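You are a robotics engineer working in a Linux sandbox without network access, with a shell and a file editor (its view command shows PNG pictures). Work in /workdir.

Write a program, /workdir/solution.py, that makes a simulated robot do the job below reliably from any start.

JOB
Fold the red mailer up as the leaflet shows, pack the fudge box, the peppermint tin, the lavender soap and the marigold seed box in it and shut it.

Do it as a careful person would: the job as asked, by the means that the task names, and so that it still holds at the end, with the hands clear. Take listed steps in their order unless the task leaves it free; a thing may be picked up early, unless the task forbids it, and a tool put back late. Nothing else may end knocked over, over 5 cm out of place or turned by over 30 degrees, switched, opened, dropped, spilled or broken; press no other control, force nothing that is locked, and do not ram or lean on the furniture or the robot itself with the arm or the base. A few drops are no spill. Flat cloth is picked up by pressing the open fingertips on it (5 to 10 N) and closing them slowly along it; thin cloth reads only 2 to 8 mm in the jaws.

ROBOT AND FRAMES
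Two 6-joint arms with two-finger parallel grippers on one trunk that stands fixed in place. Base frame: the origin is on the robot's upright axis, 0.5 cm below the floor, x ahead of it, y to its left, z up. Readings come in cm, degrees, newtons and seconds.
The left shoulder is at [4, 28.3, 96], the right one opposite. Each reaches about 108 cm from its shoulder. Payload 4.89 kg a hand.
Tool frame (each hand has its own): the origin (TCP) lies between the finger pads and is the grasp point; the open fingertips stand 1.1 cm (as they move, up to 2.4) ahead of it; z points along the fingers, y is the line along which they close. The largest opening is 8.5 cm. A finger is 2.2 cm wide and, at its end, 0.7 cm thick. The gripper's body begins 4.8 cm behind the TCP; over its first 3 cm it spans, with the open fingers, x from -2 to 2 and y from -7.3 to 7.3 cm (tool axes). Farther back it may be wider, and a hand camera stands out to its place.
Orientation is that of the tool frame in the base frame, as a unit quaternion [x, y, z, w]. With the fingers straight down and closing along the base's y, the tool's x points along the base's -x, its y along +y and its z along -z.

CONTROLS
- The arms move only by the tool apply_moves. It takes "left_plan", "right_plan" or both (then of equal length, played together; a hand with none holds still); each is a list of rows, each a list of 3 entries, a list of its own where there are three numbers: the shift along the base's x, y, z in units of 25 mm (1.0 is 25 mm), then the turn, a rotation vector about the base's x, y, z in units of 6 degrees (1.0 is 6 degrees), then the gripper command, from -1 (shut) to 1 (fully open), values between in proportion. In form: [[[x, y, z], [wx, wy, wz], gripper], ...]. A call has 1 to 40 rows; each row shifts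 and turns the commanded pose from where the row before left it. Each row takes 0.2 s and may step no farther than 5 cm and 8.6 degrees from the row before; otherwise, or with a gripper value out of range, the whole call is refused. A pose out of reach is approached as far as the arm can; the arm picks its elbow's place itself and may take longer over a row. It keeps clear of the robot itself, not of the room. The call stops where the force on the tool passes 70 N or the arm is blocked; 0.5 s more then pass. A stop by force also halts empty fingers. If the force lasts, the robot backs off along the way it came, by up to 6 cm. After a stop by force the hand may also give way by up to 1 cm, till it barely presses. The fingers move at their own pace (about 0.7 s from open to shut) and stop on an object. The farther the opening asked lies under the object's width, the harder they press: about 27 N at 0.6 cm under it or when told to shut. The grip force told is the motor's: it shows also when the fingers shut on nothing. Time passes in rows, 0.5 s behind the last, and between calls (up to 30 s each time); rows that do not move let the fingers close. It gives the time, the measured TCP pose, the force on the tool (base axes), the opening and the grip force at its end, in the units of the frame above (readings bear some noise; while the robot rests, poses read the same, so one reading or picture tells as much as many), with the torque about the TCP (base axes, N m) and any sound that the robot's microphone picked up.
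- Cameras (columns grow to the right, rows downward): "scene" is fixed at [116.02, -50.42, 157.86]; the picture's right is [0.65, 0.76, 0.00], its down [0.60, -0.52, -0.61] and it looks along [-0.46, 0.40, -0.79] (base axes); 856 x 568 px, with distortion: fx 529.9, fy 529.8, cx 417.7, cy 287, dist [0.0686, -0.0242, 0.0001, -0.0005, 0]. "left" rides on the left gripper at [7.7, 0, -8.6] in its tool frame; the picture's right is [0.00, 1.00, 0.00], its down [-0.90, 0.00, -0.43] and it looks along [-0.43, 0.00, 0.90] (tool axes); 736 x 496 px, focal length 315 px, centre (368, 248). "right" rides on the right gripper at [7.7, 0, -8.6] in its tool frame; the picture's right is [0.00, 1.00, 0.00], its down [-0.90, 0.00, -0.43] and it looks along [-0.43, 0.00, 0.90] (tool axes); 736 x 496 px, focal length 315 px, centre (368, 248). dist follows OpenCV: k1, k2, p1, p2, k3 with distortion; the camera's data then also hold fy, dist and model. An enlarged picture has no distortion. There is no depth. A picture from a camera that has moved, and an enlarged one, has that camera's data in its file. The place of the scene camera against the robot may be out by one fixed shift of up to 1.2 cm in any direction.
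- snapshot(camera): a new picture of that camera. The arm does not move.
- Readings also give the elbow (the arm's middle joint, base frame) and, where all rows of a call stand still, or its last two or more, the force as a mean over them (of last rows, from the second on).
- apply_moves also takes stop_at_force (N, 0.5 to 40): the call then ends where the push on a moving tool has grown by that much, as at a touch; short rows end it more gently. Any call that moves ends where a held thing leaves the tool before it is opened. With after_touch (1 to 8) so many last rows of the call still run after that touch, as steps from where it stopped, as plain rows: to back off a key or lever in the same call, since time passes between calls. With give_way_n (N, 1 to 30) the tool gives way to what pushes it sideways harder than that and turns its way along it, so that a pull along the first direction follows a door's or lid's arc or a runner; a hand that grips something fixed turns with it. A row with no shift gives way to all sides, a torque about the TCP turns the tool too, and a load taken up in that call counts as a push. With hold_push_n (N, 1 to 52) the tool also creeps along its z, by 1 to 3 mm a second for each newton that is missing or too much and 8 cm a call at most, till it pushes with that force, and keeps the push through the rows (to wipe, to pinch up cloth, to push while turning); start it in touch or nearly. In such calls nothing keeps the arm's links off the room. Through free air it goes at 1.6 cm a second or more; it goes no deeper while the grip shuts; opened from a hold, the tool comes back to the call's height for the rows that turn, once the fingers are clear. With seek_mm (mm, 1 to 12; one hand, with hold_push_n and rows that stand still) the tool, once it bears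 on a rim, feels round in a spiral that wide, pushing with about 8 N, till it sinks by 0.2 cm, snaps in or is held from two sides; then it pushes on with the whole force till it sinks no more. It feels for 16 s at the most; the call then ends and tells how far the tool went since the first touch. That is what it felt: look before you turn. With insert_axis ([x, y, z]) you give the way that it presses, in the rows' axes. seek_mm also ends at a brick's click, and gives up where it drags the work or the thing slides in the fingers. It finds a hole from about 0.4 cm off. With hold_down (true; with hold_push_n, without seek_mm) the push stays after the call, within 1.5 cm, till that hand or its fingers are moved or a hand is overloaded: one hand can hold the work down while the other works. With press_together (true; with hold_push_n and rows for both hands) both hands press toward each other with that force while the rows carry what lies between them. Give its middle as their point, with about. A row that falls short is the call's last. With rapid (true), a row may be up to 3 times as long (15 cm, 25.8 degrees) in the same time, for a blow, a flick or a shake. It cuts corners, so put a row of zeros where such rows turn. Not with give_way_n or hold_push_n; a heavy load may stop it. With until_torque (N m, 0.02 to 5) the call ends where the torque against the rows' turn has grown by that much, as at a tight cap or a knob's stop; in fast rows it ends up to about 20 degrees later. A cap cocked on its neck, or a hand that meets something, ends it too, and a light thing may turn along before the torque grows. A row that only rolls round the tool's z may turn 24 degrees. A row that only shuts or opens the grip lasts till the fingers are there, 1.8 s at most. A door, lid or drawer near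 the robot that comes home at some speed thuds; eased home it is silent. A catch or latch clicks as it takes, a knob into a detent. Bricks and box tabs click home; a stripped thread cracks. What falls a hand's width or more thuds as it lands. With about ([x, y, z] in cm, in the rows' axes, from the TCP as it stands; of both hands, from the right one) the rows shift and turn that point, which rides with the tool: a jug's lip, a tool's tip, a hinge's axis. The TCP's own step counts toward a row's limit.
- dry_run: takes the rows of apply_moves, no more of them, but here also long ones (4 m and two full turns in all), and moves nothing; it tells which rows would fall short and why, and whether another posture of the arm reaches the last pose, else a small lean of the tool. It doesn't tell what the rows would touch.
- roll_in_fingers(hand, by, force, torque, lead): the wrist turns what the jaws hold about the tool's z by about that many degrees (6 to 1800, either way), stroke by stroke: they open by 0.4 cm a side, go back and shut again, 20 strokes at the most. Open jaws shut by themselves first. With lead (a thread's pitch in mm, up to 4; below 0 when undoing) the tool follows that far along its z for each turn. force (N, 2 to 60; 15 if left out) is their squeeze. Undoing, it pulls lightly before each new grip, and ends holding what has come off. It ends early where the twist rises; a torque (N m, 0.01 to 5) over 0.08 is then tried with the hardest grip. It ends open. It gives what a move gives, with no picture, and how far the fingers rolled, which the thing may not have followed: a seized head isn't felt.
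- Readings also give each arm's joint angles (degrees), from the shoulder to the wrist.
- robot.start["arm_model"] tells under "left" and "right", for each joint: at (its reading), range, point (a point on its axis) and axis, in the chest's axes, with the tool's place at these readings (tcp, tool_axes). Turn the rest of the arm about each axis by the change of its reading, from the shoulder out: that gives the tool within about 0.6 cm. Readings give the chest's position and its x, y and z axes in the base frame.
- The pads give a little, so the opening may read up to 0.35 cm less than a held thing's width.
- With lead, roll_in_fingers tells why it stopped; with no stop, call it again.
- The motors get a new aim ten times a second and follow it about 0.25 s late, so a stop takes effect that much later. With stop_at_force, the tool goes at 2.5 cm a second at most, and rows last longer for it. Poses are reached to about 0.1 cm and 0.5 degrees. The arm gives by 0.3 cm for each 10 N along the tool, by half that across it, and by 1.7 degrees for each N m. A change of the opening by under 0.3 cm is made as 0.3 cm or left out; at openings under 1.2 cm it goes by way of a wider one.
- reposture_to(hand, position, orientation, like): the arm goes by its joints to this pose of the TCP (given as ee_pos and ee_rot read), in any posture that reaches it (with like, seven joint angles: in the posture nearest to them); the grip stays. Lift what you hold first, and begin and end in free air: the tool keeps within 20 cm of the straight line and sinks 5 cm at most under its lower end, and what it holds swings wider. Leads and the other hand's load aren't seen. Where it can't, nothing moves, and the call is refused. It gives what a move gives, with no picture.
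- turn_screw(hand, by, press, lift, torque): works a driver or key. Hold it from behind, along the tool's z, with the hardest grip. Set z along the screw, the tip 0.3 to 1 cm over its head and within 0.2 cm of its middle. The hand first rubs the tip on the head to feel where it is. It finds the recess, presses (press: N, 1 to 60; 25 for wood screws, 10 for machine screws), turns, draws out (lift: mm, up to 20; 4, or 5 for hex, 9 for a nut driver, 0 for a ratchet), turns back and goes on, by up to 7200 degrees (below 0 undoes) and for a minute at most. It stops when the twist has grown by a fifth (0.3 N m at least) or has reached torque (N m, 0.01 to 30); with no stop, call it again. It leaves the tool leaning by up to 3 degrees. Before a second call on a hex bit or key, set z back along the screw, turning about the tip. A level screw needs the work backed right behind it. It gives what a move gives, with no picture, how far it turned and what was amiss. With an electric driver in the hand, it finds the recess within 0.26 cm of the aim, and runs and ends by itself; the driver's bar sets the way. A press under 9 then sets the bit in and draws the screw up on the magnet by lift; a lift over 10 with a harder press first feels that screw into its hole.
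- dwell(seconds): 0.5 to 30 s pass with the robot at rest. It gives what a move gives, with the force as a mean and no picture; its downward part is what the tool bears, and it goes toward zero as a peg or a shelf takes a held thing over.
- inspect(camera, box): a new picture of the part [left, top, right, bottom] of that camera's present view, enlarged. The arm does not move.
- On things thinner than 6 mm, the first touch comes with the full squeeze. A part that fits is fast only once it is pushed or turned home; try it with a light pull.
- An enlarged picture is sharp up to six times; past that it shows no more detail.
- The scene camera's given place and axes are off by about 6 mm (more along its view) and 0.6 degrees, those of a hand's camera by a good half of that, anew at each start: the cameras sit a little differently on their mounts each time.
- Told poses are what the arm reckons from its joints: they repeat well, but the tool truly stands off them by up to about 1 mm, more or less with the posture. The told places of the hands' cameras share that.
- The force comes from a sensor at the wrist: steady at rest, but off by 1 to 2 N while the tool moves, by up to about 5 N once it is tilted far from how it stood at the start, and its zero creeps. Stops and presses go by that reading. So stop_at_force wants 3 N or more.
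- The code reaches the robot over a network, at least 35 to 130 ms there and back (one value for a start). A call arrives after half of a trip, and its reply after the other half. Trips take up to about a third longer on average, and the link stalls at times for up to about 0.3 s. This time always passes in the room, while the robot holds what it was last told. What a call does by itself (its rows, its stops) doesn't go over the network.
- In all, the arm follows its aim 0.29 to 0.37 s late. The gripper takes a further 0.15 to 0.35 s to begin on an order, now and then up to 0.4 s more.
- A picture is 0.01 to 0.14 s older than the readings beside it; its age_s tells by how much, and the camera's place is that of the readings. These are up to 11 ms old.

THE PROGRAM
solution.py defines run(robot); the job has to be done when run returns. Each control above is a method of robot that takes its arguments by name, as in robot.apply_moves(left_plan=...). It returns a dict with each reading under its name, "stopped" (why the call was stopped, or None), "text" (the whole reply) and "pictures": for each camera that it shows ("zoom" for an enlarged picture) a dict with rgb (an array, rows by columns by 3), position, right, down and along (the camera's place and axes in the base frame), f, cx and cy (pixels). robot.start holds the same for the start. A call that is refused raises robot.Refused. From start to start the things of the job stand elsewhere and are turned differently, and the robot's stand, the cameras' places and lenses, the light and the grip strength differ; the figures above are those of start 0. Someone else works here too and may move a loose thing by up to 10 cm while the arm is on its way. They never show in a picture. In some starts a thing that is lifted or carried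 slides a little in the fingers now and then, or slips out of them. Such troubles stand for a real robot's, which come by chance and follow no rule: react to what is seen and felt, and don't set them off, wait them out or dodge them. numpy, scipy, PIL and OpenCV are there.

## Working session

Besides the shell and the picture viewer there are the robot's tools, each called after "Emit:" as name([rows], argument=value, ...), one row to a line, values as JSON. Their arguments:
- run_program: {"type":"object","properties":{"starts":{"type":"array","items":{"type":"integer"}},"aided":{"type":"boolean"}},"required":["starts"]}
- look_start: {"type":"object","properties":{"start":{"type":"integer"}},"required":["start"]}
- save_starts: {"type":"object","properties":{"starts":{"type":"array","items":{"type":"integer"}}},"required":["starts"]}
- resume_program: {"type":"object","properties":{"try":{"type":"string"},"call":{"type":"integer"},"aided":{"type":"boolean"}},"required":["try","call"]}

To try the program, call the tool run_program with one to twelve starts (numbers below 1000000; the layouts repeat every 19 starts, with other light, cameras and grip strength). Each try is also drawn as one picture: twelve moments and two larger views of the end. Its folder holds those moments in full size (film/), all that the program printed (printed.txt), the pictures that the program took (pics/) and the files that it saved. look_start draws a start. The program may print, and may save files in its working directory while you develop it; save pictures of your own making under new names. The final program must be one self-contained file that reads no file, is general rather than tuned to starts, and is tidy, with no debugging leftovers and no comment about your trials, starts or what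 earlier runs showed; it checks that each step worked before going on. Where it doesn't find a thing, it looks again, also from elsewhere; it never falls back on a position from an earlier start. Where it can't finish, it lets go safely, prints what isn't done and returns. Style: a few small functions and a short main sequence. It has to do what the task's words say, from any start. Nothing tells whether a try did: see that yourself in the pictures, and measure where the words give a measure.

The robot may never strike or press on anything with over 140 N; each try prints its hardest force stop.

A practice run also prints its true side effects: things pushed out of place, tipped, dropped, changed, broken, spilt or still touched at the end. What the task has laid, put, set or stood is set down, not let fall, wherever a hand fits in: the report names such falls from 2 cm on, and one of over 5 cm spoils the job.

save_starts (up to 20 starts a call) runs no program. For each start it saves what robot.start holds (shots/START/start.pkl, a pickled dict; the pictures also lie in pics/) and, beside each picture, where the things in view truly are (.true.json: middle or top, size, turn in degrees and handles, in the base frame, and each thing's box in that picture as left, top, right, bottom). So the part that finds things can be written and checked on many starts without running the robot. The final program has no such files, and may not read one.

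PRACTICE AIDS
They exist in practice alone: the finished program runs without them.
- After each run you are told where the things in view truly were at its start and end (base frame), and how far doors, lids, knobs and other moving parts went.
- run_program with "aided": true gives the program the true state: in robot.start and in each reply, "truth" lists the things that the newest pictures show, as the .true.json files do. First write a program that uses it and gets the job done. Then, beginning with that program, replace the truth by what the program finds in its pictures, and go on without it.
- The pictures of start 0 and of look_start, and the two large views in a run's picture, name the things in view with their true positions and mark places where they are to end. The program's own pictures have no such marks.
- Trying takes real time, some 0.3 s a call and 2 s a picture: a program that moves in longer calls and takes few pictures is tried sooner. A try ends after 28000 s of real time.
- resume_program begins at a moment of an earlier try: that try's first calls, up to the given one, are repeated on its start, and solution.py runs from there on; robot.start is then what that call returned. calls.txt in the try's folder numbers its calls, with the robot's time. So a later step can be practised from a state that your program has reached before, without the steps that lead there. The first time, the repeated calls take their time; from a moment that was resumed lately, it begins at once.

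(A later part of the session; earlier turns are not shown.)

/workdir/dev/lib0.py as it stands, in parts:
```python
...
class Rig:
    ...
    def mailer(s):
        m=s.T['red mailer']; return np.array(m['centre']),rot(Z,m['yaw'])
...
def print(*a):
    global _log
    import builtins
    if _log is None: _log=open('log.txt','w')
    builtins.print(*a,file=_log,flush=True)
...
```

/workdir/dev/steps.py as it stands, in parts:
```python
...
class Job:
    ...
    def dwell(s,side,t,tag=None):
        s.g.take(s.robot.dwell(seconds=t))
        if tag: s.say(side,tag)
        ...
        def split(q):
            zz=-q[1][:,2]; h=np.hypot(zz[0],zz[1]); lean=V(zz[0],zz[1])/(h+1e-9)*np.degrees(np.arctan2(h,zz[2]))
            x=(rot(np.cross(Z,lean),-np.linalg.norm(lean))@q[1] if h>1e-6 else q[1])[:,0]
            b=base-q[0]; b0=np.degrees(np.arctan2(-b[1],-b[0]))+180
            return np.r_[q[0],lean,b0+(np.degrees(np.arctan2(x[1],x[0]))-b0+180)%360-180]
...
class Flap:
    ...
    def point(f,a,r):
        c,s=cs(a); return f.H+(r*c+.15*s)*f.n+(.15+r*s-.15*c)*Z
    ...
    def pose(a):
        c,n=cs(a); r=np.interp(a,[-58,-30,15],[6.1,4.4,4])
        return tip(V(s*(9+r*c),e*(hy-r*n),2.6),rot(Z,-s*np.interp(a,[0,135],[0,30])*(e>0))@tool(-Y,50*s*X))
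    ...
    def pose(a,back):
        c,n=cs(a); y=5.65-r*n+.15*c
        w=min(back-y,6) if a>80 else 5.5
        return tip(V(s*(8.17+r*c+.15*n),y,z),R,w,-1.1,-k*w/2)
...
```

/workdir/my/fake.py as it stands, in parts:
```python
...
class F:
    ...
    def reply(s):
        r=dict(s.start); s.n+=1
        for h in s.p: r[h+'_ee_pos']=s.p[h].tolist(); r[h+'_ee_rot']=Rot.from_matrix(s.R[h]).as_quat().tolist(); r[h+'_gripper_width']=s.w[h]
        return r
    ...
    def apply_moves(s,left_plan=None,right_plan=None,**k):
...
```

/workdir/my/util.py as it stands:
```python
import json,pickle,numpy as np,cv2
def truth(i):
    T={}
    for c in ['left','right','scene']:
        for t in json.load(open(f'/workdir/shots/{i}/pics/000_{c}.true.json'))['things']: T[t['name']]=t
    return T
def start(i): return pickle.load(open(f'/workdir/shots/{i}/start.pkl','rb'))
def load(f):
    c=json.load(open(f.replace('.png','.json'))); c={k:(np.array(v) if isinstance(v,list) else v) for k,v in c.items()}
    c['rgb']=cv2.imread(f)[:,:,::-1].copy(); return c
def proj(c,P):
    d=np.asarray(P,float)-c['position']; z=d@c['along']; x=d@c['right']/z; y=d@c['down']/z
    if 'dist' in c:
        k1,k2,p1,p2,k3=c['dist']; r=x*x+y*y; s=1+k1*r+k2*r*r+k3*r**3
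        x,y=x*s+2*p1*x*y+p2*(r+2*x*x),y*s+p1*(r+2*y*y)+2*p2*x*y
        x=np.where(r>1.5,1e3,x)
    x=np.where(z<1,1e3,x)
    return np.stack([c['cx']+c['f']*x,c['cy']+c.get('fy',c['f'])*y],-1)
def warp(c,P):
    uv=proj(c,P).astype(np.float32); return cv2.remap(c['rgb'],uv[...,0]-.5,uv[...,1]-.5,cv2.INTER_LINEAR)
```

View /workdir/my/a.png

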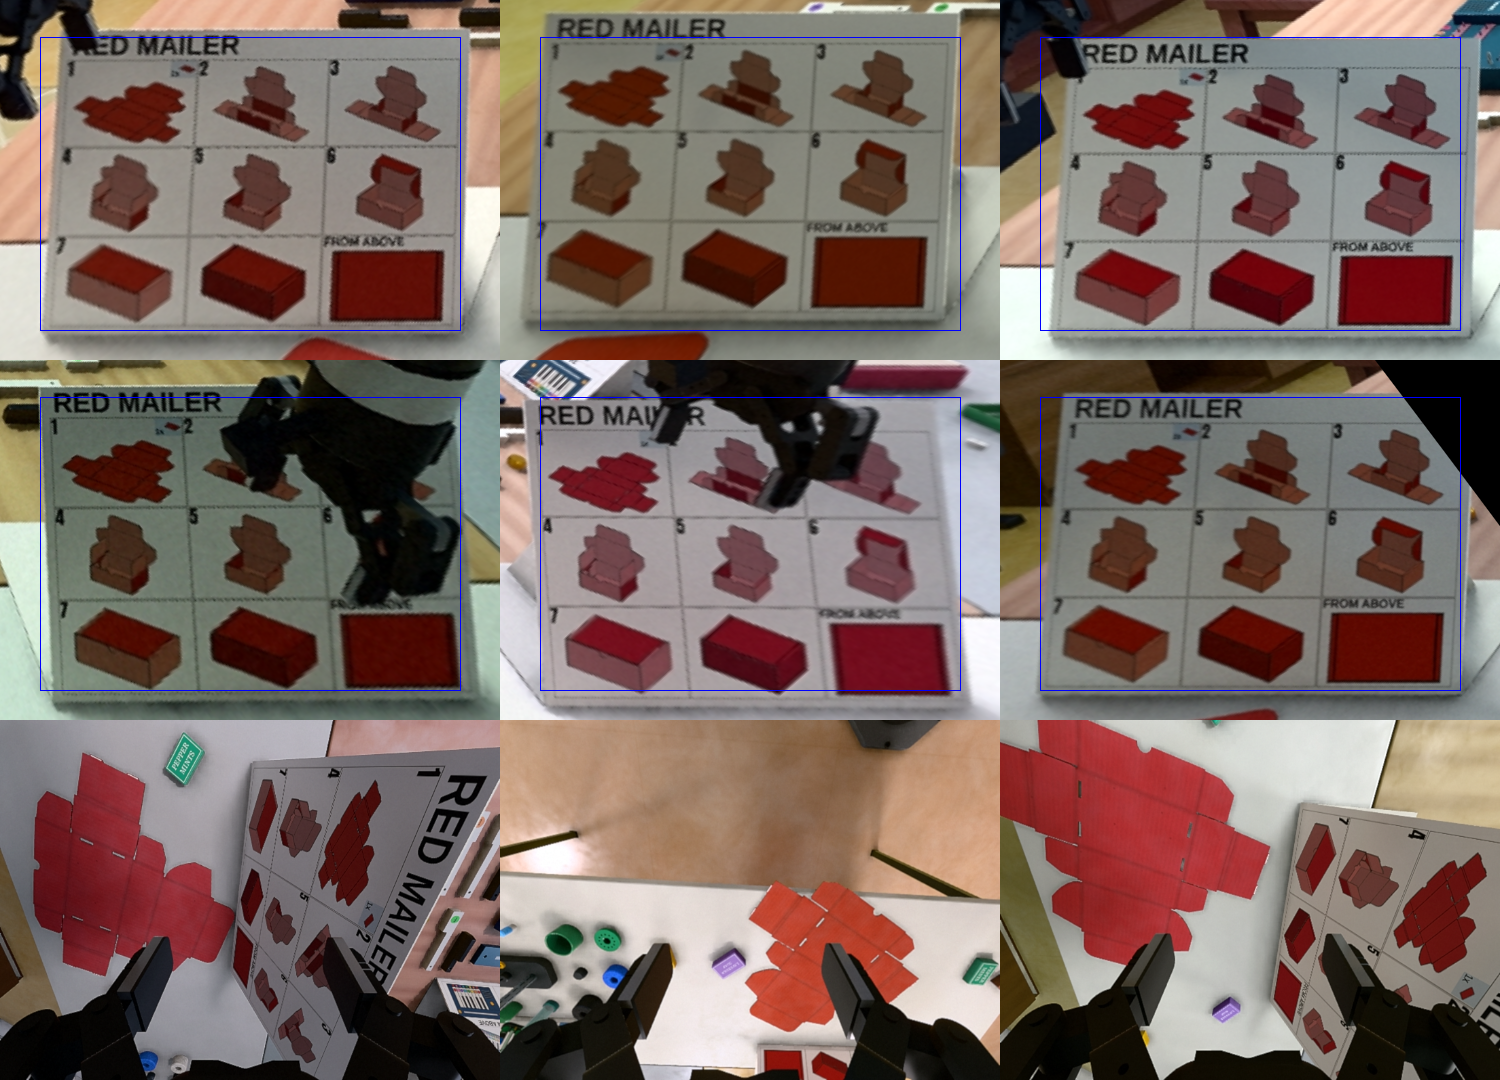

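```bash
mkdir -p /workdir/src; cd /workdir; cat > src/a_geom.py <<'EOF'
"""Fold the red mailer, pack the four goods in it and shut it.

Lengths are in cm and angles in degrees.  The mailer's frame has its origin on
the table under the middle of its floor, x to its right and y towards its lid.
A side is +1 for right and -1 for left, of the robot as well as of the mailer.
"""
import re
from itertools import product
from typing import NamedTuple

import cv2
import numpy as np
from scipy import ndimage
from scipy.optimize import least_squares
from scipy.spatial import cKDTree
from scipy.spatial.transform import Rotation

X, Y, Z = np.eye(3)
SIDES = (1, -1)
NAME = {1: "right", -1: "left"}
OPEN = 8.5


class Trouble(Exception):
    """A step did not work."""


# ---------------------------------------------------------------- geometry

def vec(x, y, z=0.0):
    return np.array([x, y, z], float)


def norm(v):
    return np.linalg.norm(v, axis=-1)


def cos(angle):
    return np.cos(np.radians(angle))


def sin(angle):
    return np.sin(np.radians(angle))


def heading(angle):
    return vec(cos(angle), sin(angle))


def bearing(v):
    return np.degrees(np.arctan2(v[1], v[0]))


def wrap(angle):
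    return (angle + 180) % 360 - 180


def rot(axis, angle=1.0):
    return cv2.Rodrigues(np.radians(angle * axis))[0]


def grid(*axes):
    return np.stack(np.meshgrid(*axes, indexing="ij"), -1).reshape(-1, len(axes)).astype(float)


def shortfall(margin):
    """Cost of the margins that are below zero."""
    return np.minimum(margin, 0) ** 2


class Pose(NamedTuple):
    """Place, orientation and opening of a gripper."""
    p: np.ndarray
    R: np.ndarray
    w: float

    def shifted(self, by):
        return self._replace(p=self.p + by)

    def raised(self, by):
        return self.shifted(by * Z)

    def backed(self, by):
        return self.shifted(-by * self.R[:, 2])

    def opened(self, w):
        return self._replace(w=w)

    def swung(self, pivot, axis, angle):
        turn = rot(axis, angle)
        return Pose(pivot + turn @ (self.p - pivot), turn @ self.R, self.w)


def stacked(poses):
    """Many poses as one Pose of arrays."""
    return Pose(*(np.array(field, float) for field in zip(*poses)))


class Frame:
    """A frame that lies on the table."""

    def __init__(self, origin, yaw):
        self.origin, self.yaw = np.array(origin, float), yaw

    @property
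    def axes(self):
        return rot(Z, self.yaw)

    def outward(self, points):
        return points @ self.axes.T + self.origin

    def inward(self, points):
        return (points - self.origin) @ self.axes

    def world(self, pose):
        return Pose(self.outward(pose.p), self.axes @ pose.R, pose.w)

    def local(self, pose):
        return Pose(self.inward(pose.p), self.axes.T @ pose.R, pose.w)


def tool(camera, lean=vec(0, 0)):
    """Fingers down with the camera on the given side, then the wrist leaned over by `lean`."""
    return rot(np.cross(Z, lean)) @ np.column_stack([camera, np.cross(-Z, camera), -Z])


def tip_ahead(w):
    """How far the fingertips stand ahead of the TCP at an opening."""
    return np.sqrt(5.75 ** 2 - (w / 2 - 0.57) ** 2) - 3.3


def tip(point, R, w=0.0, edge=vec(0, 0), finger=vec(0, 0), back=0.0):
    """The pose that puts the fingertips at a point.

    `finger` picks the finger and `edge` the edge of its pad that lie in these
    directions; `back` moves the spot from the pad towards the finger's back.
    """
    spot = vec(1.1 * np.sign(edge @ R[:, 0]), (w / 2 + back) * np.sign(finger @ R[:, 1]), tip_ahead(w))
    return Pose(point - R @ spot, R, w)


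def subdivide(start, path, step, turn):
    """The path from `start` on, in steps no longer than `step` and `turn`."""
    steps = []
    for end in path:
        shift, twist = end.p - start.p, Rotation.from_matrix(end.R @ start.R.T).as_rotvec(degrees=True)
        count = max(1, int(np.ceil(max(norm(shift) / step, norm(twist) / turn))))
        steps += [Pose(start.p + shift * k / count, rot(twist, k / count) @ start.R, end.w)
                  for k in range(1, count + 1)]
        start = end
    return steps


# ---------------------------------------------------------------- the arms

def arm_base(side):
    return vec(6, -42 * side, 96)


def solve_arm(side, pose):
    """Elbow, forearm's end and both wrist points, and the room left to the arm's limits in cm."""
    def dot(a, b):
        return (a * b).sum(-1)

    mirror = vec(1, side, 1)
    x, z = pose.R[..., 0] * mirror, pose.R[..., 2] * mirror
    wrist = (pose.p - arm_base(side)) * mirror - 24.2 * z
    pan = np.arctan2(wrist[..., 1], wrist[..., 0]) - np.arcsin(np.minimum(1, 13.4 / norm(wrist[..., :2])))
    out = np.stack([np.cos(pan), np.sin(pan), 0 * pan], -1)
    across = np.cross(Z, out)
    link = np.cross(z, across)
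    link /= norm(link)[..., None] + 1e-9
    knuckle = wrist - 10 * link
    span = np.hypot(dot(knuckle, out), knuckle[..., 2])
    bend = np.arccos(np.clip((span ** 2 - 42.5 ** 2 - 39.2 ** 2) / (2 * 42.5 * 39.2), -1, 1))
    lift = (np.arctan2(dot(knuckle, out), knuckle[..., 2])
            - np.arctan2(39.2 * np.sin(bend), 42.5 + 39.2 * np.cos(bend)))
    pitch = np.degrees(lift + bend + np.arctan2(link[..., 2], dot(link, out)))
    swing = np.degrees(np.arcsin(np.clip(dot(z, across), -1, 1)))
    roll = np.degrees(np.arctan2(dot(np.cross(x, link), z), -dot(link, x)))
    elbow = 42.5 * (np.sin(lift)[..., None] * out + np.cos(lift)[..., None] * Z)
    spare = np.min([81.7 - span, span - 20, (268 - pitch) / 3, (pitch + 60) / 3,
                    (80 - abs(swing)) / 3, (172 - abs(roll)) / 3], 0)
    points = (elbow, knuckle - 12.7 * across, knuckle, wrist)
    return [p * mirror + arm_base(side) for p in points], spare


def arm_balls(side, pose):
    """Centres and radii of balls that cover arm and hand, and the room left to the arm's limits."""
    (elbow, end, knuckle, wrist), spare = solve_arm(side, pose)
    balls = [(elbow + (end - elbow) * part, 5) for part in np.linspace(0, 1, 6)]
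    balls += [((end + knuckle) / 2, 4.5), (knuckle, 6), (wrist, 6)]
    w, ahead = pose.w, tip_ahead(pose.w)
    hand = [(0, 0, -17, 4.2), (0, 0, -13, 4.2), (0, 0, -9.5, 4), (8.3, 0, -9.8, 2.2), (5, 0, -10, 1.7),
            (-4.5, 0, -9, 1.9)]
    for k in SIDES:
        hand += [(0, k * (w / 2 + 0.35), ahead - 0.9, 0.9), (0, k * (w / 2 + 1), ahead - 3.2, 1.4),
                 (0, k * (w / 3 + 2.4), -3.5, 1.9), (0, k * (w / 8 + 4.3), -6.2, 2.1)]
    for *place, radius in hand:
        balls.append((pose.p + sum(pose.R[..., k] * np.asarray(place[k])[..., None] for k in range(3)), radius))
    return np.stack([centre for centre, _ in balls], -2), np.array([radius for _, radius in balls]), spare


EOF
cat > src/c_model.py <<'EOF'
# ---------------------------------------------------------------- the mailer

CARD = 0.3
HALF_DEPTH = 5.65
HALF_WIDTH = 9.33
WALL_TOP = 6.6
LID_HINGE = vec(0, HALF_DEPTH, 6.45)
LID_LENGTH = 10.97
WING_HINGE = 8.17


def die_cut():
    """Each panel's parent, a point on its crease, the crease's axis and its outline, lying flat."""
    def mirrored(half):
        return half + [(-x, y) for x, y in half[::-1]]

    ear = [(9, 5.88), (9, 11.63), (11.65, 11.45), (14.08, 10.05), (14.08, 6.27), (13.65, 5.88)]
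    wing = [(8.2, 12.25), (9.05, 12.42), (9.9, 12.8), (10.7, 13.4), (11.6, 14.28), (12.5, 15.47),
            (13.38, 16.86), (13.38, 20.3), (8.17, 22.15)]
    tuck = [(7.6, 22.92), (7.53, 26.45), (7.36, 27.2), (6.9, 27.85), (6.2, 28.3), (5.4, 28.45)]
    panels = {
        "floor": (None, (0, 0), X, mirrored([(9.33, -5.65), (9.33, 5.65)])),
        "front": ("floor", (0, -5.65), -X, mirrored([(9.05, -5.65), (9.05, -11.9)])),
        "back": ("floor", (0, 5.65), X, mirrored([(9.05, 5.65), (9.05, 11.95)])),
        "lid": ("back", (0, 11.95), X, mirrored([(8.2, 11.95), (8.17, 22.15), (8.03, 22.92)])),
        "tuck": ("lid", (0, 22.92), X, mirrored(tuck)),
    }
    for s in SIDES:
        for name, parent, crease, outline in (
                ("front ear", "front", 9, [(x, -y) for x, y in ear]),
                ("back ear", "back", 9, ear),
                ("wing", "lid", 8.17, wing),
                ("outer", "floor", 9.33, [(9.33, -5.7), (15.62, -5.7), (15.62, 5.7), (9.33, 5.7)]),
                ("top", ("outer", s), 15.62, [(15.62, -5.3), (16.32, -5.3), (16.32, 5.3), (15.62, 5.3)]),
                ("inner", ("top", s), 16.32, [(16.32, -5.3), (22.15, -4.95), (22.15, 4.95), (16.32, 5.3)])):
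            panels[name, s] = (parent, (s * crease, 0), -s * Y, [(s * x, y) for x, y in outline])
    return {name: (parent, vec(*crease, CARD / 2), axis, np.array([vec(x, y, CARD / 2) for x, y in outline]))
            for name, (parent, crease, axis, outline) in panels.items()}


PANELS = die_cut()


def along_outline(outline, step):
    """Points along a closed outline, and its direction at each."""
    points, directions = [], []
    for a, b in zip(outline, np.roll(outline, -1, 0)):
        count = int(norm(b - a) / step) + 1
        points += [a + (b - a) * (k + 0.5) / count for k in range(count)]
        directions += [(b - a) / norm(b - a)] * count
    return np.array(points), np.array(directions)


class Mailer(Frame):
    """Where the mailer is, and how far each of its creases is folded."""

    def __init__(self, origin, yaw):
        super().__init__(origin, yaw)
        self.angles = {}

    def panels(self, changes=None):
        """Each panel's outline and normal in the base frame."""
        angles = {**self.angles, **(changes or {})}
        placed, panels = {None: (self.axes, self.origin)}, {}
        for name, (parent, crease, axis, outline) in PANELS.items():
            (R, shift), fold = placed[parent], rot(axis, angles.get(name, 0))
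            R, shift = placed[name] = R @ fold, shift + R @ (crease - fold @ crease)
            panels[name] = outline @ R.T + shift, R[:, 2]
        return panels

    def cloud(self):
        """Points spread over all the panels."""
        points = []
        for outline, _ in self.panels().values():
            middle = outline.mean(0)
            points += [along_outline(middle + (outline - middle) * part, 1.2)[0] for part in (1, 0.7, 0.4, 0.1)]
        return np.vstack(points)


FLAT_BLANK = Mailer(vec(0, 0), 0).cloud()


EOF
cat > src/d_vision.py <<'EOF'
# ---------------------------------------------------------------- pictures

class View:
    """A white-balanced picture with its camera; `error` is that camera's mounting error."""

    def __init__(self, camera, picture, error):
        self.camera, self.picture, self.error = camera, picture, error
        rgb = cv2.GaussianBlur(np.asarray(picture["rgb"], np.float32), (0, 0), 0.7)
        pale = rgb[rgb.min(2) >= 0.72 * rgb.max(2)]
        white = np.median(pale[pale[:, 1] >= np.percentile(pale[:, 1], 60)], 0) + 1
        rgb = (rgb / white).astype(np.float32)
        red, green, blue = rgb.transpose(2, 0, 1)
        hue, _, self.value = cv2.split(cv2.cvtColor(rgb, cv2.COLOR_RGB2HSV))
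        self.hue = (hue + 50) % 360 - 50
        self.saturation = np.ptp(rgb, axis=2) / (self.value + 0.05)
        self.redness = red - green - abs(green - blue)
        self.red_share = self.redness / (red + 0.05)

    def place(self, error=None):
        """The camera's position and its axes as rows."""
        error = self.error if error is None else error
        axes = np.array([self.picture[key] for key in ("right", "down", "along")])
        return self.picture["position"] + error[:3] @ axes, rot(error[3:]) @ axes

    def project(self, points, error=None):
        """Column and row of base-frame points."""
        picture, (position, axes) = self.picture, self.place(error)
        local = (points - position) @ axes.T
        x, y = (local[..., k] / np.maximum(local[..., 2], 0.5) for k in (0, 1))
        k1, k2, p1, p2, k3 = picture.get("dist", np.zeros(5))
        r = np.minimum(x * x + y * y, 1.2)
        bulge = 1 + k1 * r + k2 * r ** 2 + k3 * r ** 3
        x, y = (x * bulge + 2 * p1 * x * y + p2 * (r + 2 * x * x), y * bulge + 2 * p2 * x * y + p1 * (r + 2 * y * y))
        return np.stack([picture["cx"] + picture["f"] * x, picture["cy"] + picture.get("fy", picture["f"]) * y], -1) - 0.5

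    def scale(self, points):
        """Pixels per cm at these points."""
        position, axes = self.place()
        return self.picture["f"] / np.maximum((points - position) @ axes[2], 0.5)

    def sample(self, image, points):
        return read_pixels(image, self.project(points))

    def silhouette(self, shapes):
        """The pixels covered by convex shapes."""
        mask = np.zeros(self.value.shape, np.uint8)
        for shape in shapes:
            cv2.fillConvexPoly(mask, cv2.convexHull(np.int32(self.project(shape) * 8)), 1, shift=3)
        return mask > 0


def read_pixels(image, pixels):
    return ndimage.map_coordinates(np.float32(image), [pixels[..., 1], pixels[..., 0]], order=1)


MAP_X, MAP_Y = np.arange(10, 140), np.arange(-115, 116)


def map_points(z):
    """The points of a one-centimetre map of the room in front of the robot, at one height."""
    return grid(MAP_X, MAP_Y, [z]).reshape(len(MAP_X), len(MAP_Y), 3)


def find_pattern(views, reds, others, z):
    """Match and frame of the best place on the plane z for a pattern of red and other points."""
    pad, layers, best = 35, {}, (-np.inf, None)
    for level in set(reds[:, 2]) | set(others[:, 2]):
        votes = [view.sample(np.where((view.saturation > 0.25) & (abs(view.hue) < 24), 1, -1) * (view.value > 0.15),
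                             map_points(z + level)) for view in views]
        layers[level] = np.pad(np.clip(sum(votes), -1.5, 1.5), pad)
    for yaw in range(-180, 180, 4):
        match = 0
        for points, sign in ((reds, 1), (others, -1)):
            cells = np.round(points @ rot(Z, yaw).T).astype(int) + pad
            match += sum(layers[level][i:i + len(MAP_X), j:j + len(MAP_Y)]
                         for (i, j, _), level in zip(cells, points[:, 2])) * (sign / len(points))
        if match.max() > best[0]:
            i, j = np.unravel_index(match.argmax(), match.shape)
            best = match.max(), Frame(vec(MAP_X[i], MAP_Y[j], z), yaw)
    return best


def find_blank(views, heights):
    """The flat mailer's rough place, or None."""
    points = grid(np.arange(-27, 28, 3), np.arange(-17, 34, 3), [CARD])
    gap = cKDTree(FLAT_BLANK).query(points)[0]
    finds = [find_pattern(views, points[gap < 0.9], points[(gap > 1.5) & (gap < 5)], z) for z in heights]
    match, frame = max(finds, key=lambda find: find[0])
    return Mailer(frame.origin, frame.yaw) if match > 1 else None


def on_leaflet(across, up):
    """Points of the leaflet's leaning board, from the middle of its foot."""
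    return grid(across, up) @ np.array([X, vec(0, sin(27), cos(27))])


def find_leaflet(views, z):
    """The frame of the leaflet's foot, found by its three rows of red drawings, or None."""
    columns, rows = np.array([-13.3, 0, 13.3]), np.array([4.6, 13.2, 21.6])
    drawings = on_leaflet(np.r_[columns - 1.5, columns + 1.5], np.r_[rows - 1, rows + 1])
    paper = np.vstack([on_leaflet([-20, -6.7, 6.7, 20], [*rows, 9.2, 18.2, 26]), on_leaflet(columns, [0.3, 9.2, 18.2, 29])])
    match, frame = find_pattern(views, drawings, paper, z)
    return frame if match > 1.1 else None


def find_edges(view, mailer, names, leeway):
    """Outline points of the named panels, the picture's outward normals there and the red edges seen."""
    panels, eye = mailer.panels(), view.place()[0]
    faces = {name: outline + normal * CARD / 2 * np.sign((eye - outline[0]) @ normal)
             for name, (outline, normal) in panels.items()}
    covered = view.silhouette(faces.values())
    points, normals = [], []
    for name in names:
        spots, directions = along_outline(faces[name], 0.6)
        pixels = view.project(spots)
        outward = (view.project(spots + 0.05 * directions) - pixels)[:, ::-1] * [1, -1]
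        outward *= np.sign(((pixels - view.project(faces[name].mean(0))) * outward).sum(1))[:, None]
        points.append(spots)
        normals.append(outward / (norm(outward)[:, None] + 1e-9))
    points, normals = np.vstack(points), np.vstack(normals)
    pixels, span = view.project(points), np.clip(leeway * view.scale(points), 3, 40)[:, None]
    steps = np.arange(-44, 44.1, 0.5)
    lines = pixels[:, None] + steps[:, None] * normals[:, None]
    free = ~((read_pixels(covered, lines) > 0.5) & (steps > 2) & (steps < span + 4)).any(1)
    fall = -ndimage.gaussian_filter1d(read_pixels(view.redness, lines), 1.5, order=1)
    peak, each = np.where(abs(steps) <= span, fall, -1).argmax(1), np.arange(len(points))
    before, at, after = (fall[each, peak + k] for k in (-1, 0, 1))
    between = np.clip(0.25 * (after - before) / np.maximum(2 * at - before - after, 1e-6), -0.5, 0.5)
    seen = pixels + (steps[peak] + between)[:, None] * normals
    inside, outside = seen - 2.5 * normals, seen + 3 * normals
    keep = (free & (read_pixels(view.red_share, inside) > 0.2) & (read_pixels(view.value, outside + 3 * normals) > 0.3)
            & (read_pixels(view.redness, outside) < 0.4 * read_pixels(view.redness, inside)))
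    return points[keep], normals[keep], seen[keep]


def fit_mailer(views, mailer, names, height_doubt=1e-3, calibrate=False):
    """Move the mailer, and if asked the cameras, to where its edges are seen; gives how many agree."""
    errors = {view.camera: view.error for view in views if calibrate}
    doubts = np.array([[0.8] * 3 + [0.5] * 3 if camera == "scene" else [0.3] * 6 for camera in errors]).ravel()

    def misfit(values):
        moved = Frame(mailer.origin + values[:3], mailer.yaw + values[3])
        tried = dict(zip(errors, values[4:].reshape(-1, 6)))
        gaps = [((view.project(moved.outward(mailer.inward(points)), tried.get(view.camera)) - seen) * normals).sum(1)
                / (1 + 0.08 * view.scale(points)) for view, (points, normals, seen) in zip(views, edges)]
        return np.concatenate([*gaps, values[:4] / [3, 3, height_doubt, 10], values[4:] / doubts])

    for leeway in (2.5, 1.5, 0.8, 0.4):
        edges = [find_edges(view, mailer, names, leeway) for view in views]
        count = sum(len(points) for points, _, _ in edges)
        values, weights = np.concatenate([np.zeros(4), *errors.values()]), np.ones(count + 4 + len(doubts))
        for _ in range(4):
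            values = least_squares(lambda v: misfit(v) * weights, values, method="lm", max_nfev=100).x
            gaps = misfit(values)[:count]
            weights[:count] = (1 + gaps ** 2) ** -0.5
        mailer.origin, mailer.yaw = mailer.origin + values[:3], mailer.yaw + values[3]
        for error, found in zip(errors.values(), values[4:].reshape(-1, 6)):
            error[:] = found
    return (abs(gaps) < 1).sum()


EOF
cat > my/tv.py <<'EOF'
import sys,time; sys.path.insert(0,'/workdir/my')
import util
for f in 'a_geom c_model d_vision'.split(): exec(open(f'/workdir/src/{f}.py').read())
np.set_printoptions(precision=1,suppress=True)
for i in map(int,sys.argv[1:]):
    T=util.truth(i); s=util.start(i); t0=time.time()
    views=[View(c,p,np.zeros(6)) for c,p in s['pictures'].items()]
    m=find_blank(views,range(62,90,4)); t1=time.time()
    c=np.array(T['red mailer']['centre'])-.15*Z; e0=m.origin-c
    n=fit_mailer(views,m,PANELS,5,True); t2=time.time()
    l=find_leaflet(views,m.origin[2]); L=T.get('mailer leaflet')
    print(i,e0,m.origin-c,round(m.yaw-T['red mailer']['yaw'],1),n,'|',l and (l.outward(vec(0,9.65))[:2]-(L['centre'][:2] if L else 0),l.yaw-(L['yaw'] if L else 0)),'%.0f %.0f %.0f'%(t1-t0,t2-t1,time.time()-t2))
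EOF
python3 my/tv.py $(seq 0 21) 28 32 33 36 37 38 47 51 55 2>&1 | sed 's/array//g; s/  */ /g'
```

```text
0 [-0.3 0. -0.5] [-0.2 -0. 0.1] -0.4 783 | (([0.4, 0.4]), -1.0) 1 1 0
1 [-0.5 -0.5 0.2] [-0.1 -0.1 0.4] -0.1 748 | (([0.6, 0.1]), 2.0) 1 1 0
2 [ 0.6 1.2 -0.4] [-0. 0.4 -0.2] -0.4 766 | (([103.2, 16.5]), -48) 1 1 0
3 [-0.7 0.1 0.5] [-0.1 0.1 0.4] 0.2 722 | (([0.5, 0.6]), 0.0) 1 1 0
4 [ 0.4 -0.4 -0.5] [-0.2 -0. -0.1] 0.2 818 | (([0.2, 0.8]), -2.0) 1 1 0
5 [-0.9 0.4 -0.5] [-0.1 -0.2 0.8] 0.1 660 | (([0.2, 0.5]), -3.0) 1 1 0
6 [ 0. 1. -0.9] [-0.5 0.2 0.1] 0.7 813 | (([-0.4, 0.4]), 0.0) 1 1 0
7 [-0.4 1.1 -0.8] [-0.3 0.2 0.3] 0.1 806 | (([0.1, 0.4]), 0.0) 1 1 0
8 [-0.8 0.1 -0.9] [-0.3 -0.1 0.4] 0.5 658 | (([0.7, 0.7]), -3.0) 1 1 0
9 [ 0.5 -0.8 -0.5] [-0.4 -0.4 0.2] -0.4 721 | (([113.6, -39.3]), -92) 1 1 0
10 [-0.3 0.1 -0.1] [-0.5 -0.1 0.4] 0.5 723 | (([-0.4, 0.5]), 2.0) 1 1 0
11 [ 0. 0.5 -0.1] [-0.4 0.1 0.7] -0.0 808 | (([-0.2, -0.1]), -1.0) 1 1 0
12 [-0.1 -0.5 -0. ] [ 0.3 -0. -0.2] -0.2 751 | (([0.7, 0.5]), 1.0) 1 1 0
13 [ 0.9 -1.6 0.5] [0.1 0. 0.1] 0.0 734 | (([0.2, 0.1]), -3.0) 1 1 0
14 [ 0.9 -1.1 -0.8] [-0.4 0.1 0.8] 0.7 687 | (([ 87.7, -15.1]), -44) 1 1 0
15 [ 0.3 1.6 -3.5] [-0. -0.1 0.1] 0.5 712 | (([-0.1, 0.4]), 0.0) 1 1 0
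16 [ 0.7 -0.2 0.2] [-0.1 -0.3 -0.1] 0.7 575 | (([0.3, 0.1]), 2.0) 1 1 0
17 [0.5 0.3 0.4] [-0.1 -0.1 -0.1] -0.4 631 | (([-0.3, -0.5]), 0.0) 1 1 0
18 [ 0.3 -0.1 0.2] [-0.3 0.3 0. ] 0.3 736 | (([-0.4, 0.4]), -1.0) 1 1 0
19 [ 0.7 1. -0.5] [ 0. 0.3 -0. ] -0.4 780 | (([0.4, 0.4]), -1.0) 1 1 0
20 [-0.5 -0.5 0.2] [-0.6 -0. 0.3] -0.2 766 | (([0.2, 0.1]), -2.0) 1 1 0
21 [ 0.6 0.2 -0.4] [-0.3 -0. -0.1] 0.1 758 | (([101.2, 16.5]), -48) 1 1 0
28 [ 0.5 0.2 -0.5] [-0.2 -0.1 0. ] -0.4 650 | (([112.6, -39.3]), -92) 1 1 0
32 [ 0.9 -0.6 0.5] [-0.3 -0.2 0.5] 0.1 682 | (([-0.5, 0.1]), 1.0) 1 1 0
33 [-0.1 -0.1 -0.8] [-0.4 0.2 0.3] 0.4 706 | (([ 87.7, -15.1]), -44) 1 1 0
36 [-0.5 -0.7 0.4] [ 0.1 -0. 0.5] -0.4 707 | (([0.7, 0.5]), 0.0) 1 1 0
37 [ 1.3 -0.1 0.2] [ 0.2 0.3 -0.1] 0.3 766 | (([91.2, -5.5]), -48) 1 1 0
38 [ 0.7 0. -0.5] [-0.4 0.2 0.7] -0.2 815 | (([0.4, 0.4]), -1.0) 1 1 0
47 [ 0.5 0.2 -0.5] [ 0.1 -0.5 -0.2] -0.5 670 | (([113.6, -40.3]), -92) 1 1 0
51 [ 0.9 -0.6 0.5] [-0.1 -0. 0.4] 0.0 779 | (([-0.5, 0.1]), 1.0) 1 1 0
55 [-0.5 -0.7 0.4] [-0.1 -0. 0.3] -0.1 686 | (([0.7, 0.5]), 0.0) 1 1 0
```

```bash
cd /workdir; cat > src/e_things.py <<'EOF'
def fold_angle(views, mailer, name, angles, leaflet):
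    """Of the angles that explain nearly the most red in the pictures, the one closest to the expected."""
    explained = np.zeros(len(angles))
    for view in views:
        shapes = [view.silhouette(outline for outline, _ in mailer.panels({name: angle}).values()) for angle in angles]
        shown = np.any(shapes, 0) & (view.red_share > 0.2) & (view.value > 0.1)
        if shown.sum() > 100:
            red = shown & (view.red_share > 0.55 * np.median(view.red_share[shown]))
            red &= ~view.silhouette([leaflet.outward(on_leaflet([-21, 21], [0, 26]))])
            pixel_area = max(view.scale(mailer.panels()[name][0].mean(0)), 1) ** -2
            explained += [(red & shape).sum() * pixel_area for shape in shapes]
    likely = np.array(angles)[explained >= explained.max() - 3]
    return likely[abs(likely - mailer.angles[name]).argmin()]


def map_table(views, mailer, leaflet):
    """For each point of the map, how far inside the table's edge it lies."""
    points, votes = map_points(mailer.origin[2]), 0
    for view in views:
        pale = (view.saturation < 0.14) & (view.value > 0.4)
        coloured = (view.saturation > 0.2) & (view.red_share < 0.25)
        votes += view.sample((pale - 1.5 * coloured) * ~view.robot, points)
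    seen = ndimage.binary_opening((votes > 0.5) & (leaflet.inward(points)[..., 1] < 12), np.ones((3, 3)))
    parts, _ = ndimage.label(seen)
    beside = cKDTree(mailer.cloud()).query(points)[0] < 4
    touching = [part for part in np.unique(parts[beside]) if part and (parts == part).sum() > 150]
    if not touching:
        raise Trouble("the table was not found")
    top = np.zeros(seen.shape, np.uint8)
    cv2.fillConvexPoly(top, cv2.convexHull(np.int32(np.argwhere(np.isin(parts, touching))[:, ::-1])), 1)
    return ndimage.distance_transform_edt(top) - ndimage.distance_transform_edt(1 - top) + 0.5 - top


GOODS = {"fudge box": (10, 38), "peppermint tin": (125, 190), "lavender soap": (232, 290), "marigold seed box": (34, 68)}


class Good(Frame):
    """One of the things to pack: a block with its length along x."""

    def __init__(self, name, origin, yaw=0.0, size=(6.5, 4.1, 1.9)):
        super().__init__(origin, yaw)
        self.name, self.size = name, np.array(size)

    def corners(self):
        return self.outward(grid([-0.5, 0.5], [-0.5, 0.5], [0, 1]) * self.size)

    def cloud(self):
        return self.outward(grid(np.linspace(-0.5, 0.5, 7), np.linspace(-0.5, 0.5, 5), [0.5, 1]) * self.size)


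def sightings(view, name, z):
    """The patches of a good's colour and size in a picture, as (doubt, good, outline in pixels)."""
    low, high = GOODS[name]
    reds = view.red_share[(view.red_share > 0.3) & (view.value > 0.3)]
    colour = ((view.hue > low) & (view.hue < high) & (view.saturation > (0.25 if high < 90 else 0.14))
              & (view.value > 0.1) & (view.red_share < (0.6 * np.median(reds) if len(reds) > 500 else 0.35)))
    parts, _ = ndimage.label(ndimage.binary_opening(ndimage.binary_fill_holes(
        ndimage.binary_closing(colour, iterations=2)), iterations=2))
    for label in np.flatnonzero(np.bincount(parts.ravel()) > 60)[1:]:
        patch = parts == label
        outline = cv2.convexHull(np.int32(np.argwhere(patch)[:, ::-1]))[:, 0]
        spots = np.float32(view.on_plane(outline, z + 1)[:, :2])
        middle, sides, turn = cv2.minAreaRect(spots)
        length, width = max(sides), min(sides)
        if 4.5 < length < 11 and 3 < width < 8 and (np.median(view.hue[patch]) < 37.5) == (high < 40):
            fill = patch.sum() / cv2.contourArea(outline)
            doubt = abs(length - 7.2) / 2 + abs(width - 5) / 2 + 8 * max(0, 1 - fill)
            yield doubt, Good(name, vec(*middle, z), turn + 90 * (sides[0] < sides[1])), outline


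def fit_good(good, outlines):
    """The block whose silhouettes match the outlines, given as (view, pixels), and its misfit in cm."""
    directions = np.array([heading(angle)[:2] for angle in range(0, 360, 6)]).T

    def block(values):
        return Good(good.name, vec(*values[:2], good.origin[2]), values[2], values[3:])

    def misfit(values):
        gaps = [((view.project(block(values).corners()) @ directions).max(0) - (pixels @ directions).max(0))
                / view.scale(good.origin) for view, pixels in outlines]
        return np.concatenate([*gaps, 0.15 * (values[3:] - good.size)])

    fits = [least_squares(misfit, [*good.origin[:2], good.yaw + turn, *good.size], loss="soft_l1", f_scale=0.1)
            for turn in (0, 45, 90, 135)]
    best = min(fits, key=lambda fit: fit.cost)
    return block(best.x), best.fun.std()


EOF
python3 - <<'EOF'
s=open('/workdir/src/d_vision.py').read()
s=s.replace('''    def __init__(self, camera, picture, error):''','''    def __init__(self, camera, picture, error, balls):''')
s=s.replace('''        self.red_share = self.redness / (red + 0.05)
''','''        self.red_share = self.redness / (red + 0.05)
        position, axes = self.place()
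        ring = np.array([heading(angle) for angle in range(0, 360, 30)]) @ axes
        self.robot = self.silhouette(centre + 1.3 * radius * ring for centre, radius in balls
                                     if (centre - position) @ axes[2] > 2 * radius)
''')
s=s.replace('''    def scale(self, points):''','''    def on_plane(self, pixels, z):
        """The points at the height z that these pixels show."""
        (position, axes), aimed = self.place(), pixels - np.array([self.picture["cx"], self.picture["cy"]])
        for _ in range(4):
            rays = np.c_[aimed, np.full(len(aimed), self.picture["f"])] @ axes
            aimed = aimed + pixels - self.project(position + rays)
        return position + rays * (z - position[2]) / np.minimum(rays[:, 2:], -1)

    def scale(self, points):''')
open('/workdir/src/d_vision.py','w').write(s)
EOF
cat > src/b_rig.py <<'EOF'
class Rig:
    """Moves both arms and keeps the poses they were last told."""

    def __init__(self, robot):
        self.robot, self.reading, self.clicks = robot, robot.start, 0
        self.aim = {side: self.measured(side) for side in SIDES}

    def read(self, side, what):
        return np.array(self.reading[f"{NAME[side]}_{what}"], float)

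    def measured(self, side):
        return Pose(self.read(side, "ee_pos"), Rotation.from_quat(self.read(side, "ee_rot")).as_matrix(),
                    min(OPEN, float(self.read(side, "gripper_width"))))

    def balls(self):
        """Balls that cover both arms."""
        for side in SIDES:
            centres, radii, _ = arm_balls(side, self.aim[side])
            yield from zip(centres, radii)
            yield from ((centre, 9) for centre in np.linspace(arm_base(side), centres[0], 6) + 7 * side * Y)

    def take(self, reply):
        self.reading = reply
        self.clicks += sum(line.count("click") for line in reply["text"].splitlines() if line.startswith("heard"))

    def wait(self, seconds):
        self.take(self.robot.dwell(seconds=seconds))

    def row(self, side, pose):
        last, self.aim[side] = self.aim[side], pose
        twist = Rotation.from_matrix(pose.R @ last.R.T).as_rotvec(degrees=True)
        return [((pose.p - last.p) / 2.5).tolist(), (twist / 6).tolist(), float(np.clip(2 * pose.w / OPEN - 1, -1, 1))]

    def move(self, paths, step=3.5, turn=8, **options):
        """Move the hands along their paths together; tells whether a touch ended the move."""
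        todo = {side: subdivide(self.aim[side], paths.get(side, [self.aim[side]]), step, turn) for side in SIDES}
        moving = list(paths)
        while count := max(map(len, todo.values())):
            todo = {side: poses + poses[-1:] * (count - len(poses)) for side, poses in todo.items()}
            plans = {f"{NAME[side]}_plan": [self.row(side, pose) for pose in todo[side][:40]] for side in moving}
            self.take(self.robot.apply_moves(**plans, **options))
            stop = self.reading["stopped"]
            if not stop and all(norm(self.measured(side).p - self.aim[side].p) < 2.5 for side in moving):
                todo = {side: poses[40:] for side, poses in todo.items()}
                continue
            self.aim = {side: self.measured(side).opened(self.aim[side].w) for side in SIDES}
            if stop and "left the tool" in stop:
                # A card that slides out between the pads ends a call too; both hands then go on as planned.
                done, moving = min(int(re.search(r"row (\d+)", stop)[1]), count - 1), SIDES
                todo = {side: subdivide(self.aim[side], [poses[done]], min(step, 0.7), turn) + poses[done + 1:]
                        for side, poses in todo.items()}
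            elif stop and "stop_at_force" in options:
                return True
            else:
                raise Trouble(f"an arm was held up: {stop or 'out of reach'}")
        return False


EOF
cat > my/tv.py <<'EOF'
import sys,time,types,pickle,os; sys.path.insert(0,'/workdir/my')
import util
for f in 'a_geom b_rig c_model d_vision e_things'.split(): exec(open(f'/workdir/src/{f}.py').read())
np.set_printoptions(precision=1,suppress=True)
ims=[]
for i in map(int,sys.argv[1:]):
    T=util.truth(i); s=util.start(i); rig=Rig(types.SimpleNamespace(start=s))
    views=[View(c,p,np.zeros(6),rig.balls()) for c,p in s['pictures'].items()]
    m=find_blank(views,range(70,80,4)); n=fit_mailer(views,m,PANELS,5,True)
    l=find_leaflet(views,m.origin[2]); tb=map_table(views,m,l)
    out=[]
    for name in GOODS:
        r=[(v.camera[0],round(d,1),round(float(norm((g.origin-T[name]['centre'])[:2])),1)) for v in views for d,g,_ in sightings(v,name,m.origin[2]) if read_pixels(tb,(g.origin[[1,0]]-[MAP_Y[0],MAP_X[0]])[None])[0]>0 and l.inward(g.origin)[1]<6]
        out.append(name[0]+':'+' '.join(f'{a}{b}/{c}' for a,b,c in r))
    print(i,' | '.join(out))
    v=[v for v in views if v.camera=='scene'][0]; P=map_points(m.origin[2])
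    im=np.dstack([v.sample(v.picture['rgb'][...,k],P) for k in range(3)]).astype(np.uint8); im[abs(tb+.5)<.4]=(0,0,255)
    ims.append(cv2.resize(im[::-1,::-1][:,50:210],None,fx=2,fy=2))
ims+=[ims[0]*0]*(-len(ims)%5)
cv2.imwrite('/workdir/my/a.png',np.vstack([np.hstack(ims[k:k+5]) for k in range(0,len(ims),5)])[:,:,::-1])
EOF
python3 my/tv.py 0 1 2 3 5 8 9 10 12 13 14 15 18 20 21 28 33 37 47 55 2>&1 | sed 's/array//g; s/  */ /g'
```

```text
0 f:s0.9/0.4 | p:s0.7/0.3 l0.9/0.2 | l:s0.4/0.5 r1.5/0.4 | m:s0.3/0.5 r0.7/0.8
1 f:s0.8/0.4 | p:s0.9/0.3 r0.9/0.3 | l:s0.4/0.5 l0.8/0.2 | m:s0.7/0.5
2 f:s3.4/47.6 s0.4/0.5 l0.9/0.5 | p:s0.5/119.9 s0.4/0.1 l0.7/0.2 | l:s0.8/0.6 r0.8/0.5 l1.2/0.5 | m:s0.8/0.9 r1.4/0.5 l0.8/0.7
3 f:s0.8/0.6 | p:s0.9/0.4 | l:s0.3/0.4 r0.6/0.4 l0.9/0.3 | m:s0.5/0.4 l1.0/0.7
5 f:s1.7/0.3 | p:s1.0/0.3 | l:s0.3/0.5 r0.9/0.4 l1.2/0.6 | m:s0.4/0.6
8 f:s1.3/0.5 | p:s0.7/0.2 | l:s0.2/0.5 r1.3/0.4 l1.2/2.1 | m:s0.2/0.5 r0.7/0.5
9 f:s1.2/85.5 r3.1/99.6 l3.6/1.0 | p:s1.1/0.8 r1.8/98.9 r0.7/88.8 r1.0/0.9 | l:s0.7/0.3 r0.7/0.3 l1.3/2.0 | m:
10 f:s1.7/0.2 l1.0/1.7 | p:s1.0/0.2 l1.9/2.3 | l:s0.9/0.8 r0.7/0.5 | m:s0.8/0.8 r1.0/0.7 l0.7/1.3
12 f:s1.2/31.0 s1.4/0.6 l0.5/0.7 | p:s1.1/0.6 | l:s0.5/0.1 r1.2/0.2 l0.9/0.6 | m:s0.3/0.3 l0.4/0.3
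13 f:s1.5/0.6 r1.8/91.2 | p:s0.3/0.5 | l:s0.7/0.3 r0.3/0.2 l0.9/0.1 | m:s0.2/0.4 r1.0/2.1 l1.3/1.8
14 f:s0.7/0.5 r0.4/0.5 l0.1/0.4 | p:s0.5/0.7 l0.2/0.5 | l:s0.1/0.9 r0.8/0.5 | m:s0.3/0.8 r0.8/0.9
15 f:s1.1/0.3 | p:s0.8/0.5 | l:s0.3/0.5 | m:s1.0/0.4 r1.0/0.2
18 f:s0.5/0.1 r0.6/0.2 l4.5/45.1 | p:s1.2/132.4 s0.5/0.2 l0.7/0.3 | l:s0.8/1.0 l1.7/0.9 | m:s0.5/0.7 r2.4/1.4
20 f:s0.3/0.2 | p:s0.8/0.3 | l:s0.4/0.7 l0.7/0.6 | m:s0.8/0.9 r0.8/1.0
21 f:s1.3/0.3 l0.7/0.4 | p:s1.0/0.5 r0.8/81.7 l0.5/0.4 | l:s0.7/0.6 r0.5/0.5 l0.7/2.6 | m:s0.3/0.6 r0.4/0.5
28 f:s1.2/0.7 l0.4/0.3 | p:s0.8/0.6 r0.4/88.3 r0.9/1.2 l0.7/0.4 | l:s0.4/0.1 | m:s0.5/0.2 r0.5/0.2
33 f:s0.4/0.3 r0.7/0.2 l0.2/0.3 l1.6/28.2 | p:s0.5/0.5 r0.4/0.3 l0.4/0.4 | l:s0.1/0.7 r1.4/1.0 | m:s0.4/0.8
37 f:s1.1/0.4 r0.5/0.3 | p:s0.6/0.5 l0.7/0.2 | l:s0.3/0.5 r1.5/0.4 l1.4/0.6 | m:s0.3/0.3 r0.7/0.3 l1.1/0.4
47 f:r6.2/94.8 r4.3/93.7 l0.4/0.7 | p:s1.0/0.8 r0.6/88.9 l0.5/0.7 | l:s0.6/0.2 r1.0/0.5 | m:s0.8/0.2
55 f:s0.5/0.4 | p:s0.6/0.3 | l:s1.0/0.3 r0.9/0.3 l0.6/0.1 | m:s0.6/0.3 r1.1/0.8
```

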